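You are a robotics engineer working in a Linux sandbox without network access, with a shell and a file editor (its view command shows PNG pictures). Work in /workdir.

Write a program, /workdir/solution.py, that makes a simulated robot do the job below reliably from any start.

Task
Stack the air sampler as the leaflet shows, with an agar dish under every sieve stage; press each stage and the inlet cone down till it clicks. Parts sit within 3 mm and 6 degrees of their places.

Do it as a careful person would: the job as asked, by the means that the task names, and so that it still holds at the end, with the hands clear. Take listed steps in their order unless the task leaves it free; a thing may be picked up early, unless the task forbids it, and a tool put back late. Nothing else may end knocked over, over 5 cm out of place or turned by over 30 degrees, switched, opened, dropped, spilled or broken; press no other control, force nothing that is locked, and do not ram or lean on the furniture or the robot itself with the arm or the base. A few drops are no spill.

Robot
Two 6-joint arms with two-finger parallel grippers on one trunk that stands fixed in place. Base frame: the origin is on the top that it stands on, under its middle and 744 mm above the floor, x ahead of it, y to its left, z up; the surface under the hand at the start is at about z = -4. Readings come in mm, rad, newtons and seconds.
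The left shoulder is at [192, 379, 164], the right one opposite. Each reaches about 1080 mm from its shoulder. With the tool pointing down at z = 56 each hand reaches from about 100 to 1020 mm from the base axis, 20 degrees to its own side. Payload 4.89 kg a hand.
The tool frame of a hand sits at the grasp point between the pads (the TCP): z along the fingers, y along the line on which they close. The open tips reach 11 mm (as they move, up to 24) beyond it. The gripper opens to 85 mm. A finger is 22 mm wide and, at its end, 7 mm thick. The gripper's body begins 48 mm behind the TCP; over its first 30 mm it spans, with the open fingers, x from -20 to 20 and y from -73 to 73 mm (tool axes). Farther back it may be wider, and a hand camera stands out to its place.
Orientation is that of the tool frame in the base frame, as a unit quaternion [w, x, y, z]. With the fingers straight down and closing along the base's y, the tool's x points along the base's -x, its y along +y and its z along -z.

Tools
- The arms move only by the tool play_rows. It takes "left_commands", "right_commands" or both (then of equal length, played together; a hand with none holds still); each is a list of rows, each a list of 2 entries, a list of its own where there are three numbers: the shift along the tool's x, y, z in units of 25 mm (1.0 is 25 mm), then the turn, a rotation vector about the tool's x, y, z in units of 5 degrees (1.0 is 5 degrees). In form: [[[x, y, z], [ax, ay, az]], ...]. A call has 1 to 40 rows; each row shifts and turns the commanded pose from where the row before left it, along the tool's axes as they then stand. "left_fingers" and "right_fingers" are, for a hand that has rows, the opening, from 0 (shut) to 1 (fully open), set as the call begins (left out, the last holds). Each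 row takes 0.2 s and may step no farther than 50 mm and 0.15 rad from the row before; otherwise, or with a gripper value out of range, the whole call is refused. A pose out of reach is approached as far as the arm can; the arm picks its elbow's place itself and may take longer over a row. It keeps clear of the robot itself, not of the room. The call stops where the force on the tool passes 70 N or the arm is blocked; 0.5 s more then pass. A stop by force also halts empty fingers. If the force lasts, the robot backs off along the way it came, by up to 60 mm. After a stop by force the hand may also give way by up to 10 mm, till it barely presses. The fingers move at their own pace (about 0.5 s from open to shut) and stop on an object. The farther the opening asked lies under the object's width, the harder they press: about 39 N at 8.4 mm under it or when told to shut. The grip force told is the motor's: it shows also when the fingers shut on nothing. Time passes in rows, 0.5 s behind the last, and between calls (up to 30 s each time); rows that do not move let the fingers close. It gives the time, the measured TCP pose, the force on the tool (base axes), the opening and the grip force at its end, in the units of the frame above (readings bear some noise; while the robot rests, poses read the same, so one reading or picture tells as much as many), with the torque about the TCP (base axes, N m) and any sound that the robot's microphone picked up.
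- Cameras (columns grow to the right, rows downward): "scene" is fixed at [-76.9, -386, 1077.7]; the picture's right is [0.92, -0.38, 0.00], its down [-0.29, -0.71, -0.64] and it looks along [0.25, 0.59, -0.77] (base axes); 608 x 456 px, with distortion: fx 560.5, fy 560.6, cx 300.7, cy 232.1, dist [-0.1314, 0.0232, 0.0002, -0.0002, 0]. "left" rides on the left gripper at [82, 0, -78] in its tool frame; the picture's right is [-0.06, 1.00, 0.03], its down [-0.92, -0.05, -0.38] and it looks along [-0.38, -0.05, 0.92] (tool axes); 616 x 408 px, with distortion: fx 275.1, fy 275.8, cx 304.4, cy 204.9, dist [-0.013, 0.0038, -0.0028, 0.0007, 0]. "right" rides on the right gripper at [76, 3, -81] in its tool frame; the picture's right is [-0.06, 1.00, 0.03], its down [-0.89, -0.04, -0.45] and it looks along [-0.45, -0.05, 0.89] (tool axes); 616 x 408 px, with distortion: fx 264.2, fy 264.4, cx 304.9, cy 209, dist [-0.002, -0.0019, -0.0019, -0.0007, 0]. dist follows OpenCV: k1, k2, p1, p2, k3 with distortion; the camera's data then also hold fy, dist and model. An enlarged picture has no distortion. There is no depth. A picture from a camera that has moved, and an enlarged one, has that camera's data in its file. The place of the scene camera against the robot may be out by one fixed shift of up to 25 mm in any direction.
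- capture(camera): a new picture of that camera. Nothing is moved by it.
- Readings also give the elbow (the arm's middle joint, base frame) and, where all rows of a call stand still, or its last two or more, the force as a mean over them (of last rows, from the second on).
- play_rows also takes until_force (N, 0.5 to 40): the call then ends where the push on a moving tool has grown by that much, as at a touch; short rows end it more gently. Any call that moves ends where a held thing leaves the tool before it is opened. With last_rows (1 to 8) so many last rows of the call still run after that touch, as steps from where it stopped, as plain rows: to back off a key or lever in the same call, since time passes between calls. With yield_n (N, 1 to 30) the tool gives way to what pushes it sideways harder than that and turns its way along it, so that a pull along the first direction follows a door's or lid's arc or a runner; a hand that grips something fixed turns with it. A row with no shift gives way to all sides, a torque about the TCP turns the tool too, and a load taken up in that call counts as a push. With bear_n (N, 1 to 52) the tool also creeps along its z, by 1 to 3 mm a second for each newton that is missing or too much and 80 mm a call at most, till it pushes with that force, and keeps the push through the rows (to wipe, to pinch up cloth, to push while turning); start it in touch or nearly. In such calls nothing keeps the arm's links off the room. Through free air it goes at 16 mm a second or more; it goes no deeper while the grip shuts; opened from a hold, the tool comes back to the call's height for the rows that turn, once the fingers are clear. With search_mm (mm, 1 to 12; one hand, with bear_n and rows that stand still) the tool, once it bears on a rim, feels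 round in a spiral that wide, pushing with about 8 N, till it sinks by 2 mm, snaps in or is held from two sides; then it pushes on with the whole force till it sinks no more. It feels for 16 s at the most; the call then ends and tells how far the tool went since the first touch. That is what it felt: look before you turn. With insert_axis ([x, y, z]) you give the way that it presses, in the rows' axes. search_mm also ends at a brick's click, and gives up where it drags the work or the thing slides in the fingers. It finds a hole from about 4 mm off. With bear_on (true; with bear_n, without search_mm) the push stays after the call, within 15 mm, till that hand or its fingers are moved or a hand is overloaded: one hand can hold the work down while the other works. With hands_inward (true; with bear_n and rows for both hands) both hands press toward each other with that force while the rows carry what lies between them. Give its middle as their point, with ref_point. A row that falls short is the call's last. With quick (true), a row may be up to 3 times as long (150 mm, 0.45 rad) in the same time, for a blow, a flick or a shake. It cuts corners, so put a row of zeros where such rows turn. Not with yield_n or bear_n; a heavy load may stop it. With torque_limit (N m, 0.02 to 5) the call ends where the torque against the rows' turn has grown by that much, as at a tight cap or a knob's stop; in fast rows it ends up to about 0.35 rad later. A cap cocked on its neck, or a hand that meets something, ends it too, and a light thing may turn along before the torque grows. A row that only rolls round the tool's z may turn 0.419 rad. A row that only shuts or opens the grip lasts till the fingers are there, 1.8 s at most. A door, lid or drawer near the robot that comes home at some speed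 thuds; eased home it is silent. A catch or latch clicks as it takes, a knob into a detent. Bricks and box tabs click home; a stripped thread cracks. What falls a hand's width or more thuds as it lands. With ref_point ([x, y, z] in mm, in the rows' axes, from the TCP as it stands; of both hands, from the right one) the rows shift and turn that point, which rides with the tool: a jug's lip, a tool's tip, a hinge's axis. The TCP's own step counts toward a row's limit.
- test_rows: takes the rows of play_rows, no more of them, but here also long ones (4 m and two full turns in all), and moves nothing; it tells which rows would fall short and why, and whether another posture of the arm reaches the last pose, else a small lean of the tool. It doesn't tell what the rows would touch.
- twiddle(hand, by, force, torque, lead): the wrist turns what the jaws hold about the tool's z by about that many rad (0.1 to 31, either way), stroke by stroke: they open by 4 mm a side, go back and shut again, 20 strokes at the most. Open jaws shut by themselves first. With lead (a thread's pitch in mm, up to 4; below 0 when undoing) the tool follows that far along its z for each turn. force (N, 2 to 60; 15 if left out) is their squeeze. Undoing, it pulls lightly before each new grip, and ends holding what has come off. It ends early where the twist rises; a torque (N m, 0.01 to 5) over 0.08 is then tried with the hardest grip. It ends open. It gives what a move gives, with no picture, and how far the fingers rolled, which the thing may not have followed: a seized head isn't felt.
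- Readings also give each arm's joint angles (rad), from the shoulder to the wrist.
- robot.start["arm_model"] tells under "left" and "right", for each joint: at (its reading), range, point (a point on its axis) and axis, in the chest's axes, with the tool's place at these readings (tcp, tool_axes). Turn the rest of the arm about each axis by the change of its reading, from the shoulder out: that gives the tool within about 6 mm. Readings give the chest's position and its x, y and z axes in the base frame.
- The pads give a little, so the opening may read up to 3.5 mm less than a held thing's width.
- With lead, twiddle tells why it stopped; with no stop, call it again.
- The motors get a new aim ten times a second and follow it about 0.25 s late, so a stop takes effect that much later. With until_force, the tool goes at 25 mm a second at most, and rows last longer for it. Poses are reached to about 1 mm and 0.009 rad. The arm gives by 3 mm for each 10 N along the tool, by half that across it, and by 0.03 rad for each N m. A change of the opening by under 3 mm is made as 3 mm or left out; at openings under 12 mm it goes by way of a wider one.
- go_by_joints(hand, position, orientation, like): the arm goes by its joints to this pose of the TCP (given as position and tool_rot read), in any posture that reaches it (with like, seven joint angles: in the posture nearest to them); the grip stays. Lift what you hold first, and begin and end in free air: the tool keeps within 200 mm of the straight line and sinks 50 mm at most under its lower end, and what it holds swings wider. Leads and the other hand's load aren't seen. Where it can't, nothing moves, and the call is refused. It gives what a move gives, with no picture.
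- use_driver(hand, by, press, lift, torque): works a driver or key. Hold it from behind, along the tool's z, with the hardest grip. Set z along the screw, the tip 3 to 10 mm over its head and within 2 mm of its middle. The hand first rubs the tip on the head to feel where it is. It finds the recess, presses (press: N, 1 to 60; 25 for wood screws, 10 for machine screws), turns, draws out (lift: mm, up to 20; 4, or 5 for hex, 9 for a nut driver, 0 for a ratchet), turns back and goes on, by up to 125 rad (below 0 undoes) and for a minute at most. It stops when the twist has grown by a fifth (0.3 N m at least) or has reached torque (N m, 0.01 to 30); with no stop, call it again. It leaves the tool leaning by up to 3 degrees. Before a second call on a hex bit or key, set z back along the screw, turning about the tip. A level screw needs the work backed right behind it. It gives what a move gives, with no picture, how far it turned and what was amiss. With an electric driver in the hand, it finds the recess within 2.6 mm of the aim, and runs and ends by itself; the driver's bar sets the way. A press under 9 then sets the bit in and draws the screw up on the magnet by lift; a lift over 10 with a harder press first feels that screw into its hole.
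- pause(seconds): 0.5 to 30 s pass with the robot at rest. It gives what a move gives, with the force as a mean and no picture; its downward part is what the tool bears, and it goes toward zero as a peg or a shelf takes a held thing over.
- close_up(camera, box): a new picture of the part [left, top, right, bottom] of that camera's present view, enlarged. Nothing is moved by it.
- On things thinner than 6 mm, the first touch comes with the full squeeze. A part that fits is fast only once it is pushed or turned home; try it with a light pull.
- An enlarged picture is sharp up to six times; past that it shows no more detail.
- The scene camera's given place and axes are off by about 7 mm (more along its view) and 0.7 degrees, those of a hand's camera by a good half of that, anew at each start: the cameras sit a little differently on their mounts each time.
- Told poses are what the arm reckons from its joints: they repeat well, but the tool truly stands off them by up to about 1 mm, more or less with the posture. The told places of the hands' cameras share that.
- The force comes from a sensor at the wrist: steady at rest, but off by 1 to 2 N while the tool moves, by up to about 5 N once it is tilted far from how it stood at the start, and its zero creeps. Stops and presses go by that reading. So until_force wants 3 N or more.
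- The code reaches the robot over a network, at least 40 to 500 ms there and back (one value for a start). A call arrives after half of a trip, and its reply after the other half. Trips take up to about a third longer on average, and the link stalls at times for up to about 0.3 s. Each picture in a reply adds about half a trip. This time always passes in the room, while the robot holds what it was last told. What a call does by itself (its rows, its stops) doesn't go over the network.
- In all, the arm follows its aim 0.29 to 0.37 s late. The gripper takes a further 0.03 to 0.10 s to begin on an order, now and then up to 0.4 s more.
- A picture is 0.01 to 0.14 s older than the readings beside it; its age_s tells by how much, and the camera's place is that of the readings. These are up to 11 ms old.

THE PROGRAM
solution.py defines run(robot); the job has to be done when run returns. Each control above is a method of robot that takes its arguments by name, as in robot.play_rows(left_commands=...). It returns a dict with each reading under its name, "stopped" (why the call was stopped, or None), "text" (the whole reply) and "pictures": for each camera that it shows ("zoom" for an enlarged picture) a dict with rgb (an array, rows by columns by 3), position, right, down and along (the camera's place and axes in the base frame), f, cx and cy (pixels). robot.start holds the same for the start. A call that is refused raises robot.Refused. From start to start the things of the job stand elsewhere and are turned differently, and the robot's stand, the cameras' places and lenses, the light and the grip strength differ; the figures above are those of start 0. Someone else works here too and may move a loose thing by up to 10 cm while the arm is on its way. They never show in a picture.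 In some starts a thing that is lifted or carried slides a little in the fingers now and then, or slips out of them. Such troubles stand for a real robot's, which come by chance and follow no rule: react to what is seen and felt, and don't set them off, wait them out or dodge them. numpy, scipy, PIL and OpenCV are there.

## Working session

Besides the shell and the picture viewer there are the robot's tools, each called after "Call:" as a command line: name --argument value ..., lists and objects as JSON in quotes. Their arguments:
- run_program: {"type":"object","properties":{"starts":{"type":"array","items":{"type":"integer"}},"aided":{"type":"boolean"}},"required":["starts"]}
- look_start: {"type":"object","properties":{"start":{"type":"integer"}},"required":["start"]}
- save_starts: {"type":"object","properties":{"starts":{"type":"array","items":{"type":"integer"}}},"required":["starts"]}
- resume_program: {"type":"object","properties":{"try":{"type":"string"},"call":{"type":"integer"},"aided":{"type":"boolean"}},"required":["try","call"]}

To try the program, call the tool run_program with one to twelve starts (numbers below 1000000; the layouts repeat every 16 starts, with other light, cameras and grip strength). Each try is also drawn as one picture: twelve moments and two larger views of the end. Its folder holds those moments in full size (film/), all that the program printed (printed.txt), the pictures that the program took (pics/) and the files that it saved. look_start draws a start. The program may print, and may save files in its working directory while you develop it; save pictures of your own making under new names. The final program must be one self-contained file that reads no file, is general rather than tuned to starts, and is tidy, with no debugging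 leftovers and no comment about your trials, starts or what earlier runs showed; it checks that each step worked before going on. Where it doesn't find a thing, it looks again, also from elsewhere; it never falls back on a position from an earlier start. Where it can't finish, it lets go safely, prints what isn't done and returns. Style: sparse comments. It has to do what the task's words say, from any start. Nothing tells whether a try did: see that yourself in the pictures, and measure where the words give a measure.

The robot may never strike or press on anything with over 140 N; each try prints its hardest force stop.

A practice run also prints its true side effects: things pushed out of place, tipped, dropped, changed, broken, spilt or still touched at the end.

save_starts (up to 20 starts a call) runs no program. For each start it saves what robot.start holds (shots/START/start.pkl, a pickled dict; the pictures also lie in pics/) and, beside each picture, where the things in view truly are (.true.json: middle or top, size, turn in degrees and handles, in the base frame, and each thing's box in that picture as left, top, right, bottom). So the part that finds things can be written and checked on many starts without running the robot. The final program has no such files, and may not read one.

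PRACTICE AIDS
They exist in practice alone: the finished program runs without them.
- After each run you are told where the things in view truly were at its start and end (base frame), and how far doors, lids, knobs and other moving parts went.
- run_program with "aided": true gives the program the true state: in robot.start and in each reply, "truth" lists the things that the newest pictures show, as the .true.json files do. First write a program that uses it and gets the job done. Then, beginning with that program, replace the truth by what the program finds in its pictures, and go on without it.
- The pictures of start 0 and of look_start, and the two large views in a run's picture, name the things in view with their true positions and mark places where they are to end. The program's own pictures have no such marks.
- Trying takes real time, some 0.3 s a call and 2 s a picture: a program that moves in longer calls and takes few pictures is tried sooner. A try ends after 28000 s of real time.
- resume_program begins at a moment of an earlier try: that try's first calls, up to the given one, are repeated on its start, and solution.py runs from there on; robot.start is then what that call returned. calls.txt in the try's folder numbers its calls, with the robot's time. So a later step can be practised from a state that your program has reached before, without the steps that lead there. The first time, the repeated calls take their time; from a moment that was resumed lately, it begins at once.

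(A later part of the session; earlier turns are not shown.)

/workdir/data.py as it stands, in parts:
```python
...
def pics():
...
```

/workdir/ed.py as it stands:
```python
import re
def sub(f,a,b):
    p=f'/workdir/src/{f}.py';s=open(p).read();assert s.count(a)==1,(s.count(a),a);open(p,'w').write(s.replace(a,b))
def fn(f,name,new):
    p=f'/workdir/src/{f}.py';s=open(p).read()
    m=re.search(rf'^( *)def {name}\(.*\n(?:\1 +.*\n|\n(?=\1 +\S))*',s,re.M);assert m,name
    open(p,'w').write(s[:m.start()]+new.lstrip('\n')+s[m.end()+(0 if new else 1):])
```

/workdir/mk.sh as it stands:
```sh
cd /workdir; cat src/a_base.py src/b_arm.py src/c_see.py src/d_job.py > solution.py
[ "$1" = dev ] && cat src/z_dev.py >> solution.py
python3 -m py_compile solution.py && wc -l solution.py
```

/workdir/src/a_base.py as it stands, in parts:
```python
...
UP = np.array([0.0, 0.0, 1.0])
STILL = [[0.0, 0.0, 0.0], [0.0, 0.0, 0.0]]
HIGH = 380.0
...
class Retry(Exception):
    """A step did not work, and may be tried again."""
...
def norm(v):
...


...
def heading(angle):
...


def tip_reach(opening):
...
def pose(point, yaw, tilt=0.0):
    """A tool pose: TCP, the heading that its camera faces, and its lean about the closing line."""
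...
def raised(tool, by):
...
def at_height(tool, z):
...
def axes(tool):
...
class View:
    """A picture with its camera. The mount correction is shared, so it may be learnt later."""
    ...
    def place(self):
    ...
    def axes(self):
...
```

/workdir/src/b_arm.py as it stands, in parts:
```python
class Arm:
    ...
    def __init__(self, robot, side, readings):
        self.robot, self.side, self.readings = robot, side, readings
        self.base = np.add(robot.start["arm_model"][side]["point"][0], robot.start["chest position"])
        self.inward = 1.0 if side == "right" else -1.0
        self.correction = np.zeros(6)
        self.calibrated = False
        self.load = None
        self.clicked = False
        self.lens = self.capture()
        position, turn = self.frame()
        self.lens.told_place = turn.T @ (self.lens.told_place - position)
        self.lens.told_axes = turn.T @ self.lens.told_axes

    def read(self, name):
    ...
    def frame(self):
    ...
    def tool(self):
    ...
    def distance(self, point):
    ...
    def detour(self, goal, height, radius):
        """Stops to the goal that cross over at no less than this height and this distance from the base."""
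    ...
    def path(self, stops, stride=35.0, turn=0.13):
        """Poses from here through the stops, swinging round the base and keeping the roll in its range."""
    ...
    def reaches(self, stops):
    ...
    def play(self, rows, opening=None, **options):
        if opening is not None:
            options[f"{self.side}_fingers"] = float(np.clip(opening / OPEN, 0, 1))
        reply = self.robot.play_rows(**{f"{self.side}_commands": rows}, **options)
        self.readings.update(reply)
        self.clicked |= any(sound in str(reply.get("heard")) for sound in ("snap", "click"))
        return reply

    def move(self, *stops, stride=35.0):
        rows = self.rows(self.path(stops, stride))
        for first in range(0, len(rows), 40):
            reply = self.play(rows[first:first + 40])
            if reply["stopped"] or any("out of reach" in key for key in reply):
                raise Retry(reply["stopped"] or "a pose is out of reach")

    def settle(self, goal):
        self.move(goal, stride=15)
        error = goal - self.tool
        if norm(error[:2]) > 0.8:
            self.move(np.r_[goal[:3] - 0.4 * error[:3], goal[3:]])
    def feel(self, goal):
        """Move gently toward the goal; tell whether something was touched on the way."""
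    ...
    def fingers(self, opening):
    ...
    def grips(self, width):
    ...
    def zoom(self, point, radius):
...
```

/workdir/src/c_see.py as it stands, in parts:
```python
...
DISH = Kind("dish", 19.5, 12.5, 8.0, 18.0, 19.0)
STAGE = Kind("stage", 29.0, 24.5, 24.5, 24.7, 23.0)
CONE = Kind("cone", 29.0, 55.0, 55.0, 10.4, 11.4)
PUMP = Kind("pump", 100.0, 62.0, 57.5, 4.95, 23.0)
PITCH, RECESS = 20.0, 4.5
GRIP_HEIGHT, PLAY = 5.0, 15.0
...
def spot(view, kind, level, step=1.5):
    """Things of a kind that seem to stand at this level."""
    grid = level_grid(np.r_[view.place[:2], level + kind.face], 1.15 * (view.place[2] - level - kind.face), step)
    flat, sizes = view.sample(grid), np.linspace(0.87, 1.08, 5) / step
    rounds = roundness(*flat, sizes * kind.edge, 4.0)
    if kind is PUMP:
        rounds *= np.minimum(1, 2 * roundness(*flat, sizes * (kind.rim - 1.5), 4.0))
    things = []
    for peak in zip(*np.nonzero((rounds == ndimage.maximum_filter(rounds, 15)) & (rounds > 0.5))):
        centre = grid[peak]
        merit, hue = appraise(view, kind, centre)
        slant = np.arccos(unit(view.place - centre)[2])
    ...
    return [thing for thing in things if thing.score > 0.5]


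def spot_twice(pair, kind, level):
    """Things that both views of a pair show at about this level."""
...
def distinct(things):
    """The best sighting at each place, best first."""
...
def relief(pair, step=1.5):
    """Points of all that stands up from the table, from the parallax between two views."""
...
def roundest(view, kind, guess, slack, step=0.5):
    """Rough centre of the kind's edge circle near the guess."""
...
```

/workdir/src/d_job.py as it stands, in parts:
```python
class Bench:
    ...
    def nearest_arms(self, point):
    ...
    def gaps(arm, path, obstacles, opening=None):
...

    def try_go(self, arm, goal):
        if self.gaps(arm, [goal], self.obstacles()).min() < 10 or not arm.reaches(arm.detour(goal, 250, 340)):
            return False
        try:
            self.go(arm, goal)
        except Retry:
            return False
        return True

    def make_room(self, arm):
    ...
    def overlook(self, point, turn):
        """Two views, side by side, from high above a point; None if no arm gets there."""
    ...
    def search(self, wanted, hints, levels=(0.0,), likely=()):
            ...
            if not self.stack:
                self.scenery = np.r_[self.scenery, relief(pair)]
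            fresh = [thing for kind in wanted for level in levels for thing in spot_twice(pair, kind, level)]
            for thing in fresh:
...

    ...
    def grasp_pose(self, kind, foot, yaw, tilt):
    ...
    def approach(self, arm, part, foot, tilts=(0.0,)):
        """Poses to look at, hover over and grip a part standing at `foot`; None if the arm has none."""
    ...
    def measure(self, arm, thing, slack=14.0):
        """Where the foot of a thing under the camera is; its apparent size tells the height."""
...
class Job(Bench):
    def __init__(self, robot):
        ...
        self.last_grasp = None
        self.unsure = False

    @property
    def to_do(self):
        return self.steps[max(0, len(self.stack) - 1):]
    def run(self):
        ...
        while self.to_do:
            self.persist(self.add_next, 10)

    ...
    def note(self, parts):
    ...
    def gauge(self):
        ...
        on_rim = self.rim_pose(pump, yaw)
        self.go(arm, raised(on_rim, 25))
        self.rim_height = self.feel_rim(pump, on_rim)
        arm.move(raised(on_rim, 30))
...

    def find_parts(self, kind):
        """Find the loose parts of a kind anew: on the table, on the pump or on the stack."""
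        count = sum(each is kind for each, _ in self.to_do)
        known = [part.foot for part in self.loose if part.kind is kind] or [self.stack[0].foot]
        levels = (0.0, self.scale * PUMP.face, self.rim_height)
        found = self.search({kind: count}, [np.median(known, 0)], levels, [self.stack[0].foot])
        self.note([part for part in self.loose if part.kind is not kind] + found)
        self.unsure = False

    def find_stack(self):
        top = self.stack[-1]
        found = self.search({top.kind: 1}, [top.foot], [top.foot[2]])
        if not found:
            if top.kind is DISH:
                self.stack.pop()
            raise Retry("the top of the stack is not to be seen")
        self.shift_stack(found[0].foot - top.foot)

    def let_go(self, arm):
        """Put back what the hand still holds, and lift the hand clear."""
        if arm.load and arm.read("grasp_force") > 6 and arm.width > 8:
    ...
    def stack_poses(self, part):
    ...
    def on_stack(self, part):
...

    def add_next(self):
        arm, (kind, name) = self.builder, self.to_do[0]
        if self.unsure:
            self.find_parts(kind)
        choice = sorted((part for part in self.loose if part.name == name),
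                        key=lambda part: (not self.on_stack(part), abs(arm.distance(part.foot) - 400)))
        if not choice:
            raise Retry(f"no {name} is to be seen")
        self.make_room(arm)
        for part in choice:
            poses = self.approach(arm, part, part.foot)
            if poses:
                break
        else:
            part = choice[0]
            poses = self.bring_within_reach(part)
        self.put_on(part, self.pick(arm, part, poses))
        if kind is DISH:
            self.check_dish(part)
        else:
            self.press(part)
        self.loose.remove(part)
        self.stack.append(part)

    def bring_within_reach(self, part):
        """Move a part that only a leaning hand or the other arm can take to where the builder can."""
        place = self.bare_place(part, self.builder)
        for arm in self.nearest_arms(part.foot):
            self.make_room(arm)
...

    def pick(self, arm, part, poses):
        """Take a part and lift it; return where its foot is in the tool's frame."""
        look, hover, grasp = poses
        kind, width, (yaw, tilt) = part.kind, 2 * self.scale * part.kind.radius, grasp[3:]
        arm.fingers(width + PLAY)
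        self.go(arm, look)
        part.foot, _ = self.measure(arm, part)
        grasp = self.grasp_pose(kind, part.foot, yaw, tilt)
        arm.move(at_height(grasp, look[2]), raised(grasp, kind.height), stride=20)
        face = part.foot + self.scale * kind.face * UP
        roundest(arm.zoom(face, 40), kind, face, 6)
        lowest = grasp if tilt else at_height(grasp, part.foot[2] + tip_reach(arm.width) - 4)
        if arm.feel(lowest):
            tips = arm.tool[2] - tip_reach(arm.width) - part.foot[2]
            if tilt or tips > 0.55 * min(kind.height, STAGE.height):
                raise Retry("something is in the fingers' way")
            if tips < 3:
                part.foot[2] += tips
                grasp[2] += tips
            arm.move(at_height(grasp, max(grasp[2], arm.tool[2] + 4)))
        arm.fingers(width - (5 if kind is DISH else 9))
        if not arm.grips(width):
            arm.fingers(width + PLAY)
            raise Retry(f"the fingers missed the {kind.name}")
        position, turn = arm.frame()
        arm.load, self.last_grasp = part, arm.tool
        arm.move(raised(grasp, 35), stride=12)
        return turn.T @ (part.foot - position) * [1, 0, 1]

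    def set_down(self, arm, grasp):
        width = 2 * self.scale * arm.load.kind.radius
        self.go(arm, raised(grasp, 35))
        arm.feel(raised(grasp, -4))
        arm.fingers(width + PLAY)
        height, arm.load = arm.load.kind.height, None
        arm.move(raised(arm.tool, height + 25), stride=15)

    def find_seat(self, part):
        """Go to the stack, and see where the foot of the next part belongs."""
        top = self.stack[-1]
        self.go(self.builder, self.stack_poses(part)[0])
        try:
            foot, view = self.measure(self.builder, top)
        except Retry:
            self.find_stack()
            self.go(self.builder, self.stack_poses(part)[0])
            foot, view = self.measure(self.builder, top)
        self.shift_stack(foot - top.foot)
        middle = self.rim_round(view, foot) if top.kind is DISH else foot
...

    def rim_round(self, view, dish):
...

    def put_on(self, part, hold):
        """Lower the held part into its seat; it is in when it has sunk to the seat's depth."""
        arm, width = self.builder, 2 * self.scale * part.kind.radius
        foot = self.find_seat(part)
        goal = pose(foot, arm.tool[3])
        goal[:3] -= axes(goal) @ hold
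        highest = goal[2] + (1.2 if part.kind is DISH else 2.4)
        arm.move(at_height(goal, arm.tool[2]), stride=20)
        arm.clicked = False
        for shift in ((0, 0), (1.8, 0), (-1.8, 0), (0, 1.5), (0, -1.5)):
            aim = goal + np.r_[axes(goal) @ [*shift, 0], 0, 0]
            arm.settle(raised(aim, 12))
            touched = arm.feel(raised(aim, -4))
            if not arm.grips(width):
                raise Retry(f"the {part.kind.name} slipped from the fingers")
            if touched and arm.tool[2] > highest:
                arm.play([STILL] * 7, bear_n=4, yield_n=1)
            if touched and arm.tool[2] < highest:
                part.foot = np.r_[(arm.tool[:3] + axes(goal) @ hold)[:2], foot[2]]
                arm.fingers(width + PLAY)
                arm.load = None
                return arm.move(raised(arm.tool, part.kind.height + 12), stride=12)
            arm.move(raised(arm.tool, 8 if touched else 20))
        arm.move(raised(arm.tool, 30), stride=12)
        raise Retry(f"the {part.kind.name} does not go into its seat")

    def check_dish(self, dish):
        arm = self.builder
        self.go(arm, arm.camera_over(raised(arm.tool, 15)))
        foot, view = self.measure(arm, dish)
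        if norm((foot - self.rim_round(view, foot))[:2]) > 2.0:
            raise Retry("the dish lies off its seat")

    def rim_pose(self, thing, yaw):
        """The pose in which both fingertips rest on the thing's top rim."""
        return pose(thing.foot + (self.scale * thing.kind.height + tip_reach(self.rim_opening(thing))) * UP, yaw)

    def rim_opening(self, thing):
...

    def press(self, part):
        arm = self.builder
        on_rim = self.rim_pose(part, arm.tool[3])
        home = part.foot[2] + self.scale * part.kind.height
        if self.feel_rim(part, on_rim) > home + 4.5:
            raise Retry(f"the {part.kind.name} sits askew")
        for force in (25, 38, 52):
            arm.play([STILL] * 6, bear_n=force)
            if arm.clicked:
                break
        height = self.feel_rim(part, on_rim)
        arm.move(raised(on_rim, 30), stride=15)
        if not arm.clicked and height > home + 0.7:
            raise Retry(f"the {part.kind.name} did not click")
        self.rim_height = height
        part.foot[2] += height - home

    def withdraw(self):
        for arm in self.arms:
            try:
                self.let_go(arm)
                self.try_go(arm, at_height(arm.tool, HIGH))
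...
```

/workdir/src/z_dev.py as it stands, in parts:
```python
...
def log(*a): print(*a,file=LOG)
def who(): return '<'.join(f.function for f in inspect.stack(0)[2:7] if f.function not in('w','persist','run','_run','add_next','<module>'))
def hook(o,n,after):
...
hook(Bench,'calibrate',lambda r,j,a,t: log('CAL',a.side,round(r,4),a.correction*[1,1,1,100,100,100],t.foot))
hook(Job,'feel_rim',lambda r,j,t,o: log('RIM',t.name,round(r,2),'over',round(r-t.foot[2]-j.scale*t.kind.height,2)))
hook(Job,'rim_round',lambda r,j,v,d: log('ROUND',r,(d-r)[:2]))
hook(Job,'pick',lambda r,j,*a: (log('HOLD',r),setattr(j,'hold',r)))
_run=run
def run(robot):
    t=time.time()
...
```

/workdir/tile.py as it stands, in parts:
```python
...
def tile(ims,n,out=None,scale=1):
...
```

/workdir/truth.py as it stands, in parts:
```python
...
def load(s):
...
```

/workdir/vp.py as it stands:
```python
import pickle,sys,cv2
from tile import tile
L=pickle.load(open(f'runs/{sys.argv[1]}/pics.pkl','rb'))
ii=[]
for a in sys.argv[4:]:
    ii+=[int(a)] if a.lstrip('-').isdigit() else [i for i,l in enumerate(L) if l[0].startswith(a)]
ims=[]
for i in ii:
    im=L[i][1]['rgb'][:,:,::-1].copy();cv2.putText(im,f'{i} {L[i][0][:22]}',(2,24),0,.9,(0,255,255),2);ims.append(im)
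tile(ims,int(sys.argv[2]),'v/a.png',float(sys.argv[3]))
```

```bash
cd /workdir; cat > lg.sh <<'E'
# lg.sh run pattern
grep -E "$2" runs/$1/dev.txt | sed -E "s/\{[^}]*\}//; s/stopped in row//; s/\((left|right) hand\)://; s/; the c.*//; s/ +/ /g" | cut -c1-${3:-150}
E
for s in 7 2; do tail -1 runs/014_start$s/dev.txt; done;  sh lg.sh 014_start7 "feel<|left the tool|HOLD|MEAS|put_on 7|ROUND|RIM|CAL" | head -64; sh lg.sh 014_start2 "feel<|left the tool|HOLD|MEAS|put_on 7|ROUND|RIM|CAL" | head -36; python3 vp.py 014_start7 6 .45 held measure\<check measure\<find
```

```text
REAL 1538.159194946289
REAL 2175.6613314151764
CAL left 0.948 [-2.21 0.75 -0.55 0.66 -0.89 -0.28] [410.39 415.01 -5.8 ]
 77 l feel<feel_rim<gauge 7 [410.7 415.3 75.9 0.26 -0. ] F [0.5 0.6 0.5] w 36.7 0.3 6 touch
RIM pump 53.07 over 0.09
MEAS dish [227.18 52.72 -2.41]
 89 l feel<pick 13 [227.8 52.9 18.1 -0.78 0. ] F [ 0.2 -0.5 0.5] w 52.1 0.1 13 touch; the 
HOLD [-0.4 -0. 28.04]
MEAS pump [410.38 415.14 -5.23]
 103 l feel<put_on 8 [410.2 415.3 77.3 0.25 0. ] F [-0.4 -0.1 0.3] w 35.9 18.4 8 touch
MEAS dish [410.11 415.36 48.5 ]
ROUND [410.4 415.04 53.07] [-0.29 0.32]
MEAS purple [380.34 645.36 -0.43]
 119 l feel<pick 19 [380.5 644.7 13.8 0.78 0. ] F [-0.3 -0.5 0.7] w 70.5 0.4 19 touch; the 
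 123 l move<pick 3 [380.3 645.3 57.8 0.78 -0. ] F [ 0.3 -0.2 -0.4] w 46.4 0.1 3 the held thing left the tool
!! pick 3 the held thing left the tool
MEAS purple [379.07 645.38 -0.43]
 337 l feel<pick 19 [378.7 643.5 13.6 0.78 0. ] F [ 0.1 -0.6 1. ] w 70.5 0.4 19 touch; the 
HOLD [ 0.22 -0. 24.72]
MEAS dish [410.41 415.41 48.46]
ROUND [410.69 415.13 53.07] [-0.28 0.28]
 350 l feel<put_on 9 [411.2 415.4 77.2 0.25 0. ] F [-0.6 -0.3 1.7] w 54.0 35.6 7 touch
 352 l put_on 7 [411.4 415.4 77.1 0.25 0. ] F [-0.8 -0.4 3.3] w 54.0 36.8 
 356 l feel<put_on 8 [409.6 415.1 78.8 0.26 -0. ] F [ 0.7 0. -0.5] w 54.0 36.4 5 touch
 358 l put_on 7 [410. 415.2 77.2 0.26 0. ] F [-0.2 0. 3.4] w 54.0 35.7 
 363 l feel<put_on 9 [412.4 415.7 79.4 0.26 0. ] F [-1.4 -0.2 -0.2] w 54.0 36.0 5 touch
 365 l put_on 7 [412. 415.7 77.2 0.26 -0. ] F [-2.2 -0.7 5. ] w 54.0 36.1 
 368 l feel<put_on 9 [411. 416.6 77.3 0.26 -0. ] F [ 0.3 -0.6 1. ] w 54.0 35.5 7 touch
 371 l put_on 7 [411.3 416.4 77.4 0.26 0.01] F [ 0.1 -0.5 3. ] w 54.0 36.2 
 374 l feel<put_on 9 [410.7 413.4 80.3 0.26 -0. ] F [-0.5 0.2 0.3] w 54.0 36.4 6 touch
 376 l put_on 7 [410.7 413.4 80.3 0.26 -0.01] F [-0.9 -0.1 3.5] w 54.0 36.0 
 386 l feel<set_down<let_go 20 [379.4 645.7 24.9 0.79 -0. ] F [0. 0.3 0.5] w 54.0 36.4 20 touch; the 
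MEAS purple [379.05 645.51 -0.43]
 482 l feel<pick 19 [378.5 645.7 13.6 0.79 -0. ] F [ 0.3 -0.2 1. ] w 69.9 0.3 19 touch; the 
HOLD [-0.38 0. 25.02]
MEAS dish [410.42 416.65 48.63]
ROUND [410.53 416.56 53.07] [-0.12 0.09]
 495 l feel<put_on 9 [410. 416.3 75.2 0.26 -0.01] F [ 0.1 -0.2 0.7] w 54.0 36.3 9 touch
 502 l feel<feel_rim<press 7 [410. 416. 96.3 0.26 0. ] F [ 0.1 -0.1 0.8] w 37.3 0.7 6 touch
RIM purple 73.54 over 1.5
 507 l move<settle<feel_rim 1 [410.5 415.4 95. 0.26 -0. ] F [ 0.8 -1. 1.4] w 35.9 0.1 1 the held thing left the tool
!! feel_rim 1 the held thing left the tool
MEAS purple [410.6 416.22 51.19]
 722 l feel<pick 19 [411. 416.2 62.9 0.26 -0. ] F [-0.1 0.6 -0.7] w 70.5 0.2 
HOLD [ 0.07 0. 11.61]
 743 l move<go<try_go<overlook 25 [447.5 450.2 381.9 1.17 0.15] F [ 0.3 0.7 -0.6] w 46.4 0.0 23 the held thing left the tool
MEAS dish [314.39 161.97 22.64]
ROUND [318.88 170.2 53.07] [-4.49 -8.23]
 776 l feel<put_on 9 [319.7 170.4 56.5 -0.53 0. ] F [-0.1 0.9 -0.2] w 46.4 0.1 
CAL left 0.9312 [-0.59 1.95 0.55 0.51 0.69 0.22] [396.74 334.02 0.2 ]
 136 l feel<feel_rim<gauge 7 [396.3 333.8 79.5 0.26 0. ] F [-0.6 0.4 0.8] w 35.6 0.0 7 touch
RIM pump 56.57 over -1.36
MEAS dish [294.11 119.67 1.57]
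 148 l feel<pick 12 [295.2 119.2 23.1 -0.52 0. ] F [-0.3 0.2 1.3] w 51.5 0.0 12 touch; the 
HOLD [-0.51 0. 27.95]
MEAS pump [396.38 333.64 -1.52]
 161 l feel<put_on 9 [396. 333.4 80.2 0.25 0. ] F [0.1 0. 0.1] w 36.1 22.2 9 touch
MEAS dish [396.81 333.69 52.5 ]
ROUND [397.02 333.7 56.57] [-0.21 -0.01]
MEAS purple [308.19 657.92 3.51]
 178 l feel<pick 19 [307.8 659.1 18.6 1.05 -0. ] F [0.4 0.5 0.9] w 69.2 0.4 19 touch; the 
HOLD [-0.26 0. 24.79]
MEAS dish [396.49 333.76 52.52]
ROUND [396.78 333.8 56.57] [-0.3 -0.04]
 192 l feel<put_on 8 [396.5 333.7 78.2 0.26 -0. ] F [-0.1 0. 1.3] w 53.1 37.2 8 touch
 200 l feel<feel_rim<press 7 [396.6 333.6 99.2 0.25 -0. ] F [0.1 0.3 1.3] w 36.1 0.3 5 touch
RIM purple 76.32 over 1.12
 204 l move<settle<feel_rim 1 [396.3 334.1 98.1 0.26 -0. ] F [ 1. -0.8 1.5] w 36.1 0.1 1 the held thing left the tool
!! feel_rim 1 the held thing left the tool
MEAS purple [396.8 333.99 53.8 ]
 373 l feel<pick 19 [396.9 333.8 67.5 0.26 -0. ] F [0. 1. 0.1] w 69.2 0.1 
HOLD [-0.19 0. 13.6 ]
MEAS dish [404.41 638.82 72.01]
ROUND [403.68 639.51 56.57] [ 0.73 -0.69]
 402 l feel<put_on 13 [404.3 640.5 86.3 0.79 -0. ] F [ 1.6 1.8 -11.1] w 53.6 31.3 3 touch
 404 l put_on 7 [404.3 640.5 86.3 0.79 -0. ] F [ 0.2 0.9 -9.5] w 53.6 30.9 
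 408 l feel<put_on 13 [402.9 638.4 86.2 0.79 -0. ] F [ 0. 0.6 -11.3] w 53.6 30.9 2 touch
 411 l put_on 7 [401.8 638.6 86.2 0.79 -0. ] F [-0.2 0.5 -9.4] w 53.6 30.8 
 414 l feel<put_on 13 [405.1 640.6 86.5 0.78 -0. ] F [ 0.6 1. -11.7] w 53.6 31.1 3 touch
 416 l put_on 7 [405. 640.5 86.5 0.78 -0. ] F [ -0.1 0.9 -12. ] w 53.6 30.8 
 420 l feel<put_on 13 [403.2 640.1 86.4 0.79 -0. ] F [ 0.8 1.1 -11.4] w 53.6 30.7 3 touch
 422 l put_on 7 [402.4 640.1 86.3 0.79 -0.01] F [ -1.3 2.6 -10.8] w 53.6 31.3 
 426 l feel<put_on 13 [404.6 639.4 86.2 0.79 0. ] F [ 0.8 0.4 -10.8] w 53.6 30.3 2 touch
 429 l put_on 7 [404.4 638.5 86.3 0.79 0. ] F [ 0.3 0.2 -12.3] w 53.6 30.4 
 439 l feel<set_down<let_go 20 [397.5 333.2 63.5 0.26 -0. ] F [ -0.1 0.8 -14.7] w 53.6 30.9 
```

View /workdir/v/a.png

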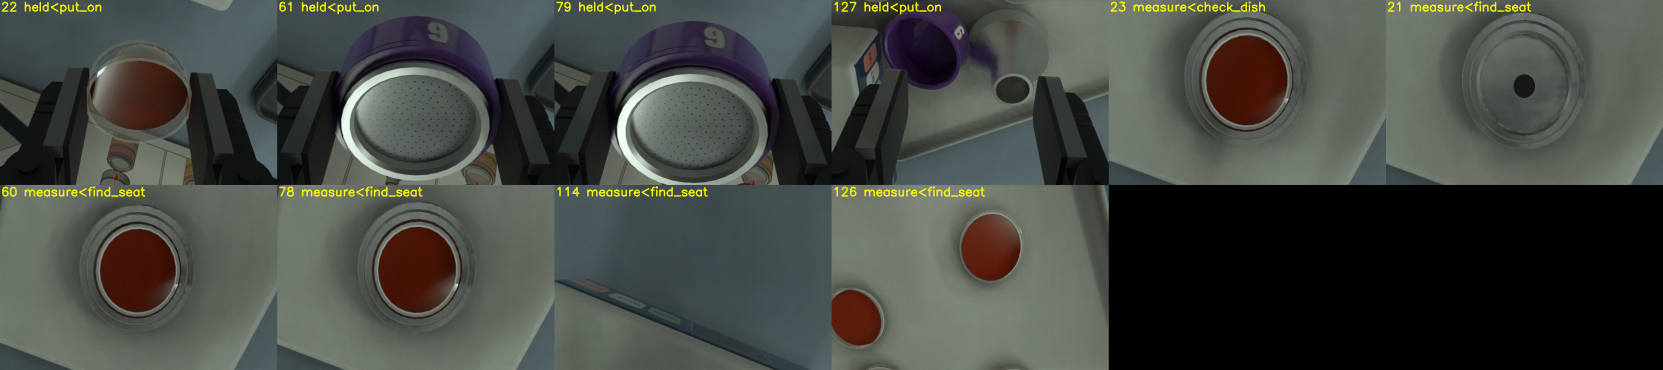

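```bash
cd /workdir; grep -A3 " l press " runs/014_start7/dev.txt | cut -c1-160 | head -6;  grep " l press " runs/014_start2/dev.txt | cut -c1-160| head -4; sh lg.sh 014_start7 "spot .* stage \[\(|SEARCH" 200 | sed -n '4,22p'; sh lg.sh 014_start2 "spot .* \[\(|SEARCH" 170 | sed -n '1,22p'
```

```text
  504 l press 6 {'bear_n': 25} [410.2  416.9   94.9    0.26   0.  ] F [-7.  -1.4 24.4] w 34.8 5.2  snap
  505 l fingers<feel_rim<press 2  [410.2  416.9   94.9    0.27   0.  ] F [-7.2 -1.3 24.3] w 34.8 5.7  
  507 l move<settle<feel_rim 1  [410.5  415.4   95.     0.26  -0.  ] F [ 0.8 -1.   1.4] w 35.9 0.1 stopped in row 1 (left hand): the held thing left the tool; t
!! feel_rim stopped in row 1 (left hand): the held thing left the tool; the commanded pose is now the measured one
  202 l press 6 {'bear_n': 25} [397.2  333.1   97.9    0.25   0.  ] F [-7.6 -3.  23.9] w 33.6 4.8  snap
 spot 32 stage [(609, 636, 0.89), (469, 644, 0.95)]
 spot 34 stage [(614, 641, 0.95), (381, 644, 0.9), (473, 644, 0.95), (443, 731, 0.98), (333, 752, 0.98)]
 spot 36 stage [(370, 635, 0.95)]
 spot 38 stage [(285, 633, 0.98), (612, 637, 0.84), (379, 643, 0.97), (471, 646, 0.75), (442, 730, 0.98)]
 spot 41 stage [(280, 629, 0.96), (373, 638, 0.96)]
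SEARCH [('stage', 443, 731, 0.98, 10), ('stage', 379, 643, 0.97, 268), ('stage', 280, 629, 0.96, 147), ('stage', 614, 641, 0.95, 24), ('stage', 473, 644, 0.95, 44)]
 spot 68 stage [(608, 637, 0.87), (470, 644, 0.97)]
 spot 68 stage [(585, 611, 0.81)]
 spot 70 stage [(614, 641, 0.95), (383, 645, 0.64), (470, 645, 0.95), (443, 731, 0.97), (336, 753, 0.77)]
 spot 72 stage [(371, 634, 0.96)]
 spot 74 stage [(281, 634, 0.98), (610, 642, 0.97), (377, 645, 0.98), (469, 646, 0.96), (439, 732, 0.97), (331, 753, 0.98)]
SEARCH [('stage', 331, 753, 0.98, 224), ('stage', 281, 634, 0.98, 145), ('stage', 377, 645, 0.98, 267), ('stage', 443, 731, 0.97, 10), ('stage', 469, 646, 0.96, 45), ('stage', 614, 641, 0.95, 24)]
 spot 86 stage [(609, 637, 0.9), (469, 644, 0.96)]
 spot 86 stage [(409, 414, 0.96)]
 spot 86 stage [(409, 414, 0.95)]
 spot 88 stage [(614, 642, 0.96), (473, 645, 0.95), (443, 732, 0.97), (333, 751, 0.97)]
 spot 90 stage [(424, 432, 0.88)]
 spot 92 stage [(285, 634, 0.97), (612, 638, 0.84), (471, 646, 0.82)]
 spot 92 stage [(411, 416, 0.92)]
 spot 2 pump [(395, 331, 0.92)]
 spot 2 dish [(220, -20, 0.93), (343, -19, 0.93), (284, 21, 0.95), (383, 79, 0.94), (211, 81, 0.94), (293, 114, 0.95), (403, 646, 0.69)]
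 spot 2 stage [(482, 541, 0.91), (375, 572, 0.96), (252, 589, 0.97), (503, 625, 0.96), (401, 638, 0.96), (308, 655, 0.98)]
 spot 2 cone [(439, 58, 0.96), (530, 348, 0.56)]
 spot 4 dish [(343, -11, 0.93)]
 spot 6 pump [(396, 327, 0.97)]
 spot 6 dish [(222, -15, 0.98), (345, -14, 0.98), (286, 26, 0.96), (214, 81, 0.84), (384, 83, 0.97), (294, 117, 0.72)]
 spot 6 cone [(440, 59, 0.97), (542, 182, 0.57), (564, 338, 0.55)]
 spot 8 pump [(395, 333, 0.95)]
 spot 8 dish [(401, 639, 0.58)]
 spot 8 stage [(484, 541, 0.91), (375, 573, 0.94), (250, 589, 0.98), (502, 624, 0.97), (400, 637, 0.96), (306, 655, 0.9)]
 spot 10 pump [(399, 333, 0.98)]
 spot 10 dish [(404, 648, 0.51)]
 spot 10 stage [(486, 543, 0.94), (379, 574, 0.96), (255, 591, 0.97), (507, 627, 0.96), (405, 640, 0.97), (310, 657, 0.97)]
 spot 10 cone [(535, 350, 0.56)]
 spot 12 dish [(223, -14, 0.94), (343, -12, 0.94), (284, 26, 0.91)]
 spot 14 pump [(397, 327, 0.97)]
 spot 14 dish [(221, -14, 0.97), (344, -14, 0.97), (286, 25, 0.97), (383, 82, 0.96), (211, 84, 0.93)]
 spot 14 cone [(439, 58, 0.97)]
 spot 16 pump [(394, 323, 0.94)]
 spot 16 dish [(223, -12, 0.96), (344, -10, 0.97), (286, 29, 0.78), (215, 83, 0.76), (382, 86, 0.91), (295, 116, 0.88)]
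 spot 16 cone [(437, 61, 0.96)]
```

```bash
cd /workdir; cat > off.py <<'E'
exec(''.join(open(f'/workdir/src/{f}.py').read() for f in('a_base','b_arm','c_see','d_job')))
import pickle,glob
from tile import tile
np.set_printoptions(precision=2,suppress=True,linewidth=200,legacy='1.25')
def views(run):
    out=[]
    for w,d in pickle.load(open(f'/workdir/runs/{run}/pics.pkl','rb')):
        v=View.__new__(View);v.__dict__.update(d);v.rgb=v.rgb.astype(np.float32);v.who=w;out.append(v)
        if len(out)>170:break
    return out
E
python3 -c "
from off import *
V=views('014_start7')
for i in(32,33,36,37):
    print(i,V[i].place,V[i].axes[:,2],[(t.foot[:2].round(),round(t.score,2)) for t in spot(V[i],STAGE,0) if t.score>.7])
"; python3 vp.py 014_start7 4 .6 32 33 36 41
```

```text
32 [390.38 395.31 474.73] [ 0.2  -0.2  -0.96] [(array([609., 637.]), 0.9), (array([470., 644.]), 0.97)]
33 [431.28 434.51 473.83] [ 0.2  -0.2  -0.96] [(array([611., 638.]), 0.91), (array([470., 645.]), 0.97)]
36 [234.2 228.5 469.1] [-0.18  0.19 -0.96] [(array([371., 635.]), 0.97), (array([459., 635.]), 0.97), (array([431., 716.]), 0.9)]
37 [183.9 197.7 470.5] [-0.18  0.19 -0.96] [(array([277., 624.]), 0.88), (array([370., 633.]), 0.98)]
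```

View /workdir/v/a.png

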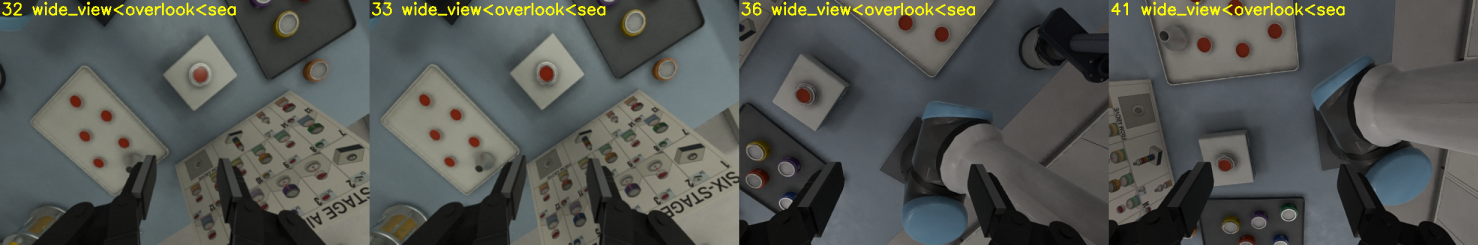

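```bash
cd /workdir; cat >> off.py <<'E'
def plot(P,T=()):
    im=np.zeros((330,700,3),np.uint8)
    for p in P[np.argsort(P[:,2])]:
        c=cv2.applyColorMap(np.uint8([[min(255,p[2]*.7)]]),cv2.COLORMAP_JET)[0,0].tolist()
        cv2.circle(im,(int(380-p[1]/3),int(300-p[0]/3)),1,c,-1)
    return im
def pairs(V):
    W=[]
    for v in V:
        if v.who.startswith('calib'):break
        if v.who.startswith('wide'):W.append(v)
    return [(a,b) for a,b in zip(W,W[1:]) if 50<norm(a.place-b.place)<62]
E
python3 -c "
from off import *
ims=[]
for r in('014_start7','014_start2'):
    V=views(r);P=np.concatenate([relief(p) for p in pairs(V)]);print(P[P[:,2]>270].tolist());ims.append(plot(P))
    print([(v.place[:2].round().tolist()) for v,_ in pairs(V)])
tile(ims,2,'v/a.png')
"; sh lg.sh 014_start7 "^  1(2[3-9]|[3-6][0-9]) |!!" 130 | head -24
```

```text
[]
[[350.0, 391.0], [349.0, -448.0], [351.0, 61.0], [379.0, 658.0], [439.0, 418.0]]
[]
[[351.0, 391.0], [349.0, -448.0], [327.0, 23.0], [398.0, 611.0], [418.0, 419.0], [410.0, -439.0], [374.0, 22.0], [386.0, -40.0], [428.0, 326.0]]
 123 l move<pick 3 [380.3 645.3 57.8 0.78 -0. ] F [ 0.3 -0.2 -0.4] w 46.4 0.1 3 the held thing left the tool
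!! pick 3 the held thing left the tool
 124 l move<let_go 4 [380.1 644.9 103.2 0.78 -0. ] F [-0.1 -0.1 -0.7] w 46.4 0.0 
 127 l move<go<try_go<overlook 9 [484.9 668.3 379.5 0.58 0.15] F [-0.1 0. -0.7] w 46.4 0.1 
 129 l move<go<try_go<overlook 1 [485.6 667.6 380.7 0.58 0.15] F [-0.1 0.1 -0.6] w 46.4 0.0 
 130 l move<go<try_go<overlook 1 [484.7 666.8 379.4 0.58 0.15] F [-0.5 0.1 -0.3] w 46.4 0.2 
 133 l move<go<try_go<make_room 9 [428.8 420.8 380.9 -0. -0. ] F [ 0.1 -0.2 -0.2] w 46.4 0.2 
 142 r move<go<try_go<overlook 40 [483.5 94.9 378.6 0.92 0.13] F [1.1 0.2 0.1] w 85.3 0.1 
 144 r move<go<try_go<overlook 7 [311.9 253.1 378.5 1.26 0.15] F [1.8 0. 0.2] w 85.3 0.2 
 145 r move<go<try_go<overlook 1 [312.3 253. 379.9 1.25 0.15] F [ 2. -0.2 0.3] w 85.3 0.0 
 146 r move<go<try_go<overlook 1 [312.6 253.1 380.1 1.25 0.15] F [ 1.4 -0.1 0.8] w 85.3 0.1 
 156 r move<go<try_go<make_room 40 [ 393.1 -681.4 380.7 -0.66 0.02] F [ 1.2 0.4 -0.3] w 85.3 0.0 
 158 r move<go<try_go<make_room 7 [ 263. -730.7 379.9 -0.99 -0. ] F [1.9 0.7 0.4] w 85.3 0.0 
 160 l move<go<try_go<overlook 7 [440. 345.3 380.2 -0.82 0.15] F [ 0. 0.4 -0.1] w 46.4 0.1 
 161 l move<go<try_go<overlook 2 [480.8 384.8 379.7 -0.81 0.15] F [-0.5 -0.5 -0.2] w 46.4 0.1 
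 166 l move<go<try_go<overlook 10 [614.8 646.5 380.3 0.43 0.15] F [-0.1 -0.5 -0.5] w 46.4 0.0 
 167 l move<go<try_go<overlook 2 [591.2 696.5 379.9 0.43 0.15] F [-0.1 -0.5 -0.1] w 46.4 0.0 
!! feel_rim 1 the held thing left the tool
!! trace the dish is not where it was
!! measure the dish is not where it was
```

View /workdir/v/a.png

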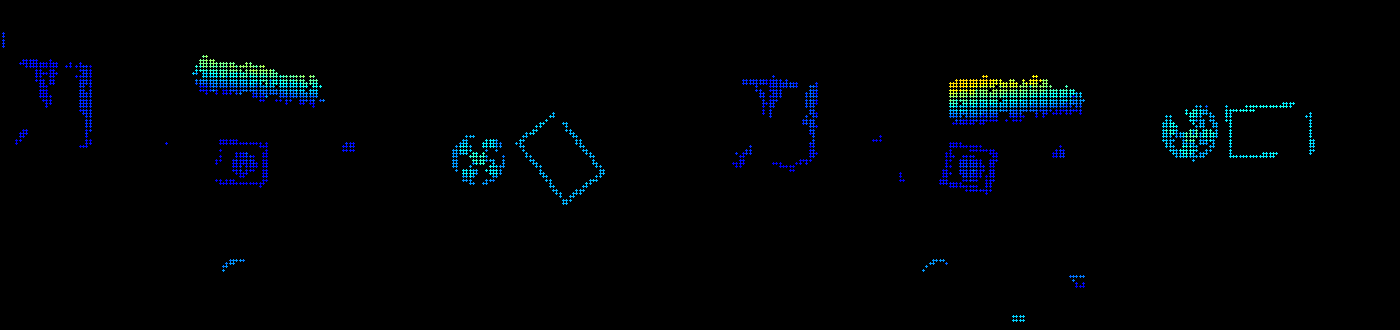

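```bash
cd /workdir; python3 - <<'E'
from ed import *
fn('b_arm','move','''
    def move(self, *stops, stride=35.0):
        rows = self.rows(self.path(stops, stride))
        for first in range(0, len(rows), 40):
            reply = self.play(rows[first:first + 40])
            if "left the tool" in str(reply["stopped"]) and not self.load and len(stops) == 1:
                # Fingers that come off a pressed rim are taken for a lost grip.
                reply = self.play(self.rows(self.path(stops, stride)))
            if reply["stopped"] or any("out of reach" in key for key in reply):
                raise Retry(reply["stopped"] or "a pose is out of reach")
''')
sub('c_see','''        centre = grid[peak]
''','''        window = tuple(slice(max(0, i - 2), i + 3) for i in peak)
        weights = np.maximum(0, rounds[window] - 0.8 * rounds[peak])
        centre = np.tensordot(weights, grid[window]) / weights.sum()
''')
fn('d_job','go','''
    def route(self, arm, goal):
        """Stops of the lowest clear way to a pose, or None."""
        obstacles = self.obstacles()
        margin = np.minimum(15, self.gaps(arm, [arm.tool, goal], obstacles).min(0) - 4)
        heights = np.arange(min(arm.tool[2], goal[2]) + 20, HIGH + 60, 50)
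        for stops in [[goal]] + [arm.detour(goal, z, radius) for z in heights for radius in (0, 340)]:
            if np.all(self.gaps(arm, arm.path(stops, 10, 0.1), obstacles) >= margin) and arm.reaches(stops):
                return stops
        return None

    def go(self, arm, goal):
        stops = self.route(arm, goal)
        if not stops:
            raise Retry("there is no clear way")
        arm.move(*stops)
''')
fn('d_job','try_go','''
    def try_go(self, arm, goal):
        stops = self.gaps(arm, [goal], self.obstacles()).min() > 10 and self.route(arm, goal)
        if stops:
            arm.move(*stops)
        return bool(stops)
''')
fn('d_job','search','''
    def map_scenery(self, pair):
        points = relief(pair)
        self.scenery = np.r_[self.scenery, points[np.minimum(*(arm.distance(points) for arm in self.arms)) > 120]]

    def search(self, wanted, first, then=(), levels=(0.0,), plausible=lambda thing: True):
        """Look at the first places, then at others, till the wanted number of each kind is seen from above."""
        around = [arm.base + reach * heading(arm.inward * swing) for arm in self.nearest_arms(first[0])
                  for reach, swing in ((420, 0.8), (420, -0.7), (600, 0))]
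        places, seen, best = [*first, *then, *around], [], []
        for look in range(len(places) + 8):
            aslant = [thing for thing in best if thing.slant > 0.5 and look >= len(first)]
            doubtful = [thing for thing in aslant if norm(thing.foot - aslant[0].foot) < 300]
            if look >= len(first) and not doubtful and (len(best) == sum(wanted.values()) or not places):
                break
            point = np.mean([thing.foot for thing in doubtful], 0) if doubtful else places.pop(0)
            pair = self.overlook(point, 0.0 if look < len(first) else (-1.2, 0.5)[look % 2])
            if pair is None:
                continue
            if not self.stack:
                self.map_scenery(pair)
            fresh = [thing for kind in wanted for level in levels for thing in spot_twice(pair, kind, level)
                     if thing.score > 0.72 and plausible(thing)]
            for thing in fresh:
                if any(norm(thing.foot - old.foot) < 30 for old in doubtful):
                    thing.slant = min(thing.slant, 0.5)
            seen = distinct([thing for thing in seen if thing not in doubtful] + fresh)
            best = [thing for kind, count in wanted.items() for thing in [t for t in seen if t.kind is kind][:count]]
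        return best
''')
sub('d_job',"            self.scenery = np.r_[self.scenery, relief(pair)]\n        for thing in found","            self.map_scenery(pair)\n        for thing in found")
fn('d_job','find_parts','''
    def find_parts(self, kind):
        """Find the loose parts of a kind anew: on the table, on the pump or on the stack."""
        pump = self.stack[0]
        spans = {0.0: (60, np.inf), pump.foot[2] + 0.8 * PUMP.height: (30, PUMP.radius), self.rim_height: (0, 35)}

        def plausible(thing):
            near, far = spans[min(spans, key=lambda level: abs(level - thing.foot[2]))]
            return near <= norm((thing.foot - pump.foot)[:2]) < far

        count = sum(each is kind for each, _ in self.to_do)
        known = [part.foot for part in self.loose if part.kind is kind] or [pump.foot]
        found = self.search({kind: count}, [np.median(known, 0)], [pump.foot], spans, plausible)
        self.note([part for part in self.loose if part.kind is not kind] + found)
        self.unsure = False
''')
fn('d_job','find_stack','''
    def find_stack(self):
        top = self.stack[-1]
        found = self.search({top.kind: 1}, [top.foot], [], [top.foot[2]], lambda t: norm(t.foot - top.foot) < 130)
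        if not found:
            if top.kind is DISH:
                self.stack.pop()
            raise Retry("the top of the stack is not to be seen")
        self.shift_stack(found[0].foot)
        self.stack_lost = False
''')
fn('d_job','shift_stack','''
    def shift_stack(self, axis):
        for thing in self.stack:
            thing.foot = np.r_[axis[:2], thing.foot[2]]
''')
sub('d_job',"        self.unsure = False\n\n    @property","        self.unsure = False\n        self.stack_lost = False\n\n    @property")
fn('d_job','add_next','''
    def add_next(self):
        arm, (kind, name) = self.builder, self.to_do[0]
        if self.stack_lost:
            self.find_stack()
        if self.unsure:
            self.find_parts(kind)
        choice = sorted((part for part in self.loose if part.name == name),
                        key=lambda part: (not self.on_stack(part), abs(arm.distance(part.foot) - 400)))
        if not choice:
            raise Retry(f"no {name} is to be seen")
        self.make_room(arm)
        part = choice[0]
        if not (self.on_stack(part) and self.finish(part)):
            part, poses = self.choose(choice)
            self.put_on(part, self.pick(arm, part, poses))
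            if not self.finish(part):
                raise Retry(f"the {kind.name} is not home")
        self.loose.remove(part)
        self.stack.append(part)

    def choose(self, parts):
        for part in parts:
            poses = self.approach(self.builder, part, part.foot)
            if poses:
                return part, poses
        return parts[0], self.bring_within_reach(parts[0])
''')
fn('d_job','pick','''
    def pick(self, arm, part, poses):
        """Take a part and lift it; return where its foot is in the tool's frame."""
        look, (yaw, tilt) = poses[0], poses[0][3:]
        kind, width = part.kind, 2 * self.scale * part.kind.radius
        arm.fingers(width + PLAY)
        self.go(arm, look)
        part.foot, _ = self.measure(arm, part)
        grasp = self.grasp_pose(kind, part.foot, yaw, tilt)
        arm.move(at_height(grasp, look[2]), raised(grasp, kind.height), stride=20)
        face = part.foot + self.scale * kind.face * UP
        roundest(arm.zoom(face, 40), kind, face, 6)
        if tilt or self.on_stack(part):
            if arm.feel(grasp):
                raise Retry("something is in the fingers' way")
        else:
            tips = self.feel_floor(arm, part, grasp)
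            arm.move(at_height(grasp, max(part.foot[2] + GRIP_HEIGHT, tips + 0.5) + tip_reach(width)))
        arm.fingers(width - (5 if kind is DISH else 9))
        (position, turn), grasp = arm.frame(), arm.tool
        if not arm.grips(width):
            arm.fingers(width + PLAY)
            raise Retry(f"the fingers missed the {kind.name}")
        if not self.on_stack(part):
            self.last_grasp = grasp
        elif arm.feel(raised(grasp, 8)):
            arm.fingers(width + PLAY)
            self.shift_stack(part.foot)
            raise Retry(f"the {kind.name} does not come off the stack")
        arm.load = part
        arm.move(raised(grasp, 35), stride=12)
        return turn.T @ (part.foot - position) * [1, 0, 1]

    def feel_floor(self, arm, part, grasp):
        """Lower the open fingers round a part to learn the height of its foot; return where the tips stopped."""
        touched = arm.feel(at_height(grasp, part.foot[2] + tip_reach(arm.width) - 6))
        tips = arm.tool[2] - tip_reach(arm.width)
        if tips > part.foot[2] + 0.55 * min(part.kind.height, STAGE.height):
            raise Retry("something is in the fingers' way")
        if touched and tips < part.foot[2] + 3:
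            part.foot[2] = tips
        return tips
''')
fn('d_job','find_seat','''
    def find_seat(self, part):
        """Go to the stack, and see where the foot of the next part belongs."""
        top = self.stack[-1]
        self.go(self.builder, self.stack_poses(part)[0])
        self.stack_lost = True
        foot, view = self.measure(self.builder, top)
        self.stack_lost = False
        self.shift_stack(self.rim_round(view, foot) if top.kind is DISH else foot)
        return np.r_[top.foot[:2], self.rim_height - self.scale * RECESS]
''')
fn('d_job','put_on','''
    def put_on(self, part, hold):
        """Lower the held part into its seat; it is in when it has sunk to the seat's depth."""
        arm, width = self.builder, 2 * self.scale * part.kind.radius
        foot = self.find_seat(part)
        goal = pose(foot, arm.tool[3])
        goal[:3] -= axes(goal) @ hold
        leeway = 1.2 if part.kind is DISH else 2.5

        def lower(x, y):
            aim = goal + np.r_[axes(goal) @ [x, y, 0], 0, 0]
            arm.settle(raised(aim, 12))
            touched = arm.feel(raised(aim, -4))
            if not arm.grips(width):
                raise Retry(f"the {part.kind.name} slipped from the fingers")
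            return touched

        arm.move(at_height(goal, arm.tool[2]), stride=20)
        for attempt, shift in enumerate(((0, 0), (0, 0), (2, 0), (-2, 0), (4, 0), (-4, 0))):
            if attempt == 1 and lower(0, 4):
                # The part may have slid in the fingers: its height on the rim tells by how much.
                goal[2] = arm.tool[2] - self.scale * RECESS
                arm.move(raised(arm.tool, 6))
            if not lower(*shift):
                break
            if arm.tool[2] > goal[2] + leeway:
                arm.play([STILL] * 7, bear_n=4, yield_n=1)
            if arm.tool[2] < goal[2] + leeway:
                part.foot = foot
                arm.fingers(width + PLAY)
                arm.load = None
                return arm.move(raised(arm.tool, part.kind.height + 12), stride=12)
            arm.move(raised(arm.tool, 8))
        arm.move(raised(goal, 35), stride=12)
        raise Retry(f"the {part.kind.name} does not go into its seat")
''')
fn('d_job','check_dish','''
    def finish(self, part):
        """Look at a part on top of the stack, press it unless it is a dish, and tell whether it is home."""
        arm, seat = self.builder, self.rim_height - self.scale * RECESS
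        self.go(arm, self.stack_poses(part)[0])
        part.foot, view = self.measure(arm, part)
        if norm((part.foot - self.stack[-1].foot)[:2]) > 8 or abs(part.foot[2] - seat) > 8:
            return False
        if part.kind is DISH:
            return norm((part.foot - self.rim_round(view, part.foot))[:2]) < 1.7
        part.foot[2] = seat
        return self.press(part)
''')
fn('d_job','feel_rim','''
    def feel_rim(self, on_rim):
        arm = self.builder
        arm.settle(raised(on_rim, 10))
        if not arm.feel(raised(on_rim, -6)):
            raise Retry("the rim is not felt")
        return arm.tool[2] - tip_reach(arm.width)
''')
fn('d_job','press','''
    def press(self, part):
        arm = self.builder
        on_rim = self.rim_pose(part, arm.tool[3])
        home = part.foot[2] + self.scale * part.kind.height
        arm.fingers(self.rim_opening(part))
        arm.move(at_height(on_rim, arm.tool[2]))
        height, clicked = self.feel_rim(on_rim), False
        if height < home + 3.5:
            for force in (25, 38, 52):
                clicked = "snap" in str(arm.play([STILL] * 6, bear_n=force).get("heard"))
                if clicked:
                    break
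            height = self.feel_rim(on_rim)
        arm.move(raised(on_rim, 30), stride=15)
        if height > home + (1.2 if clicked else 0.5):
            return False
        self.rim_height = height
        part.foot[2] += height - home
        return True
''')
sub('d_job','''        self.go(arm, raised(on_rim, 25))
        self.rim_height = self.feel_rim(pump, on_rim)''','''        arm.fingers(self.rim_opening(pump))
        self.go(arm, raised(on_rim, 25))
        self.rim_height = self.feel_rim(on_rim)''')
sub('b_arm',"        self.clicked = False\n","")
sub('b_arm','''        self.clicked |= any(sound in str(reply.get("heard")) for sound in ("snap", "click"))\n''',"")
sub('c_see',"24.7, 23.0","25.1, 23.0")
sub('z_dev',"lambda r,j,t,o: log('RIM',t.name,round(r,2),'over',round(r-t.foot[2]-j.scale*t.kind.height,2))","lambda r,j,o: log('RIM',round(r,2),'over',round(j.builder.tool[2]-o[2],2))")
sub('z_dev',"_run=run\n","""hook(Job,'feel_floor',lambda r,j,a,p,g: log('FLOOR',p.name,round(r-(g[2]-5-tip_reach(2*j.scale*p.kind.radius)),2)))
def limit(r,a,*x,**k):
    if r['time']>LIMIT: sys.exit('too long')
LIMIT=1000
hook(Arm,'play',limit)
_run=run
""")
E
sh mk.sh dev
```

```text
1004 solution.py
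```

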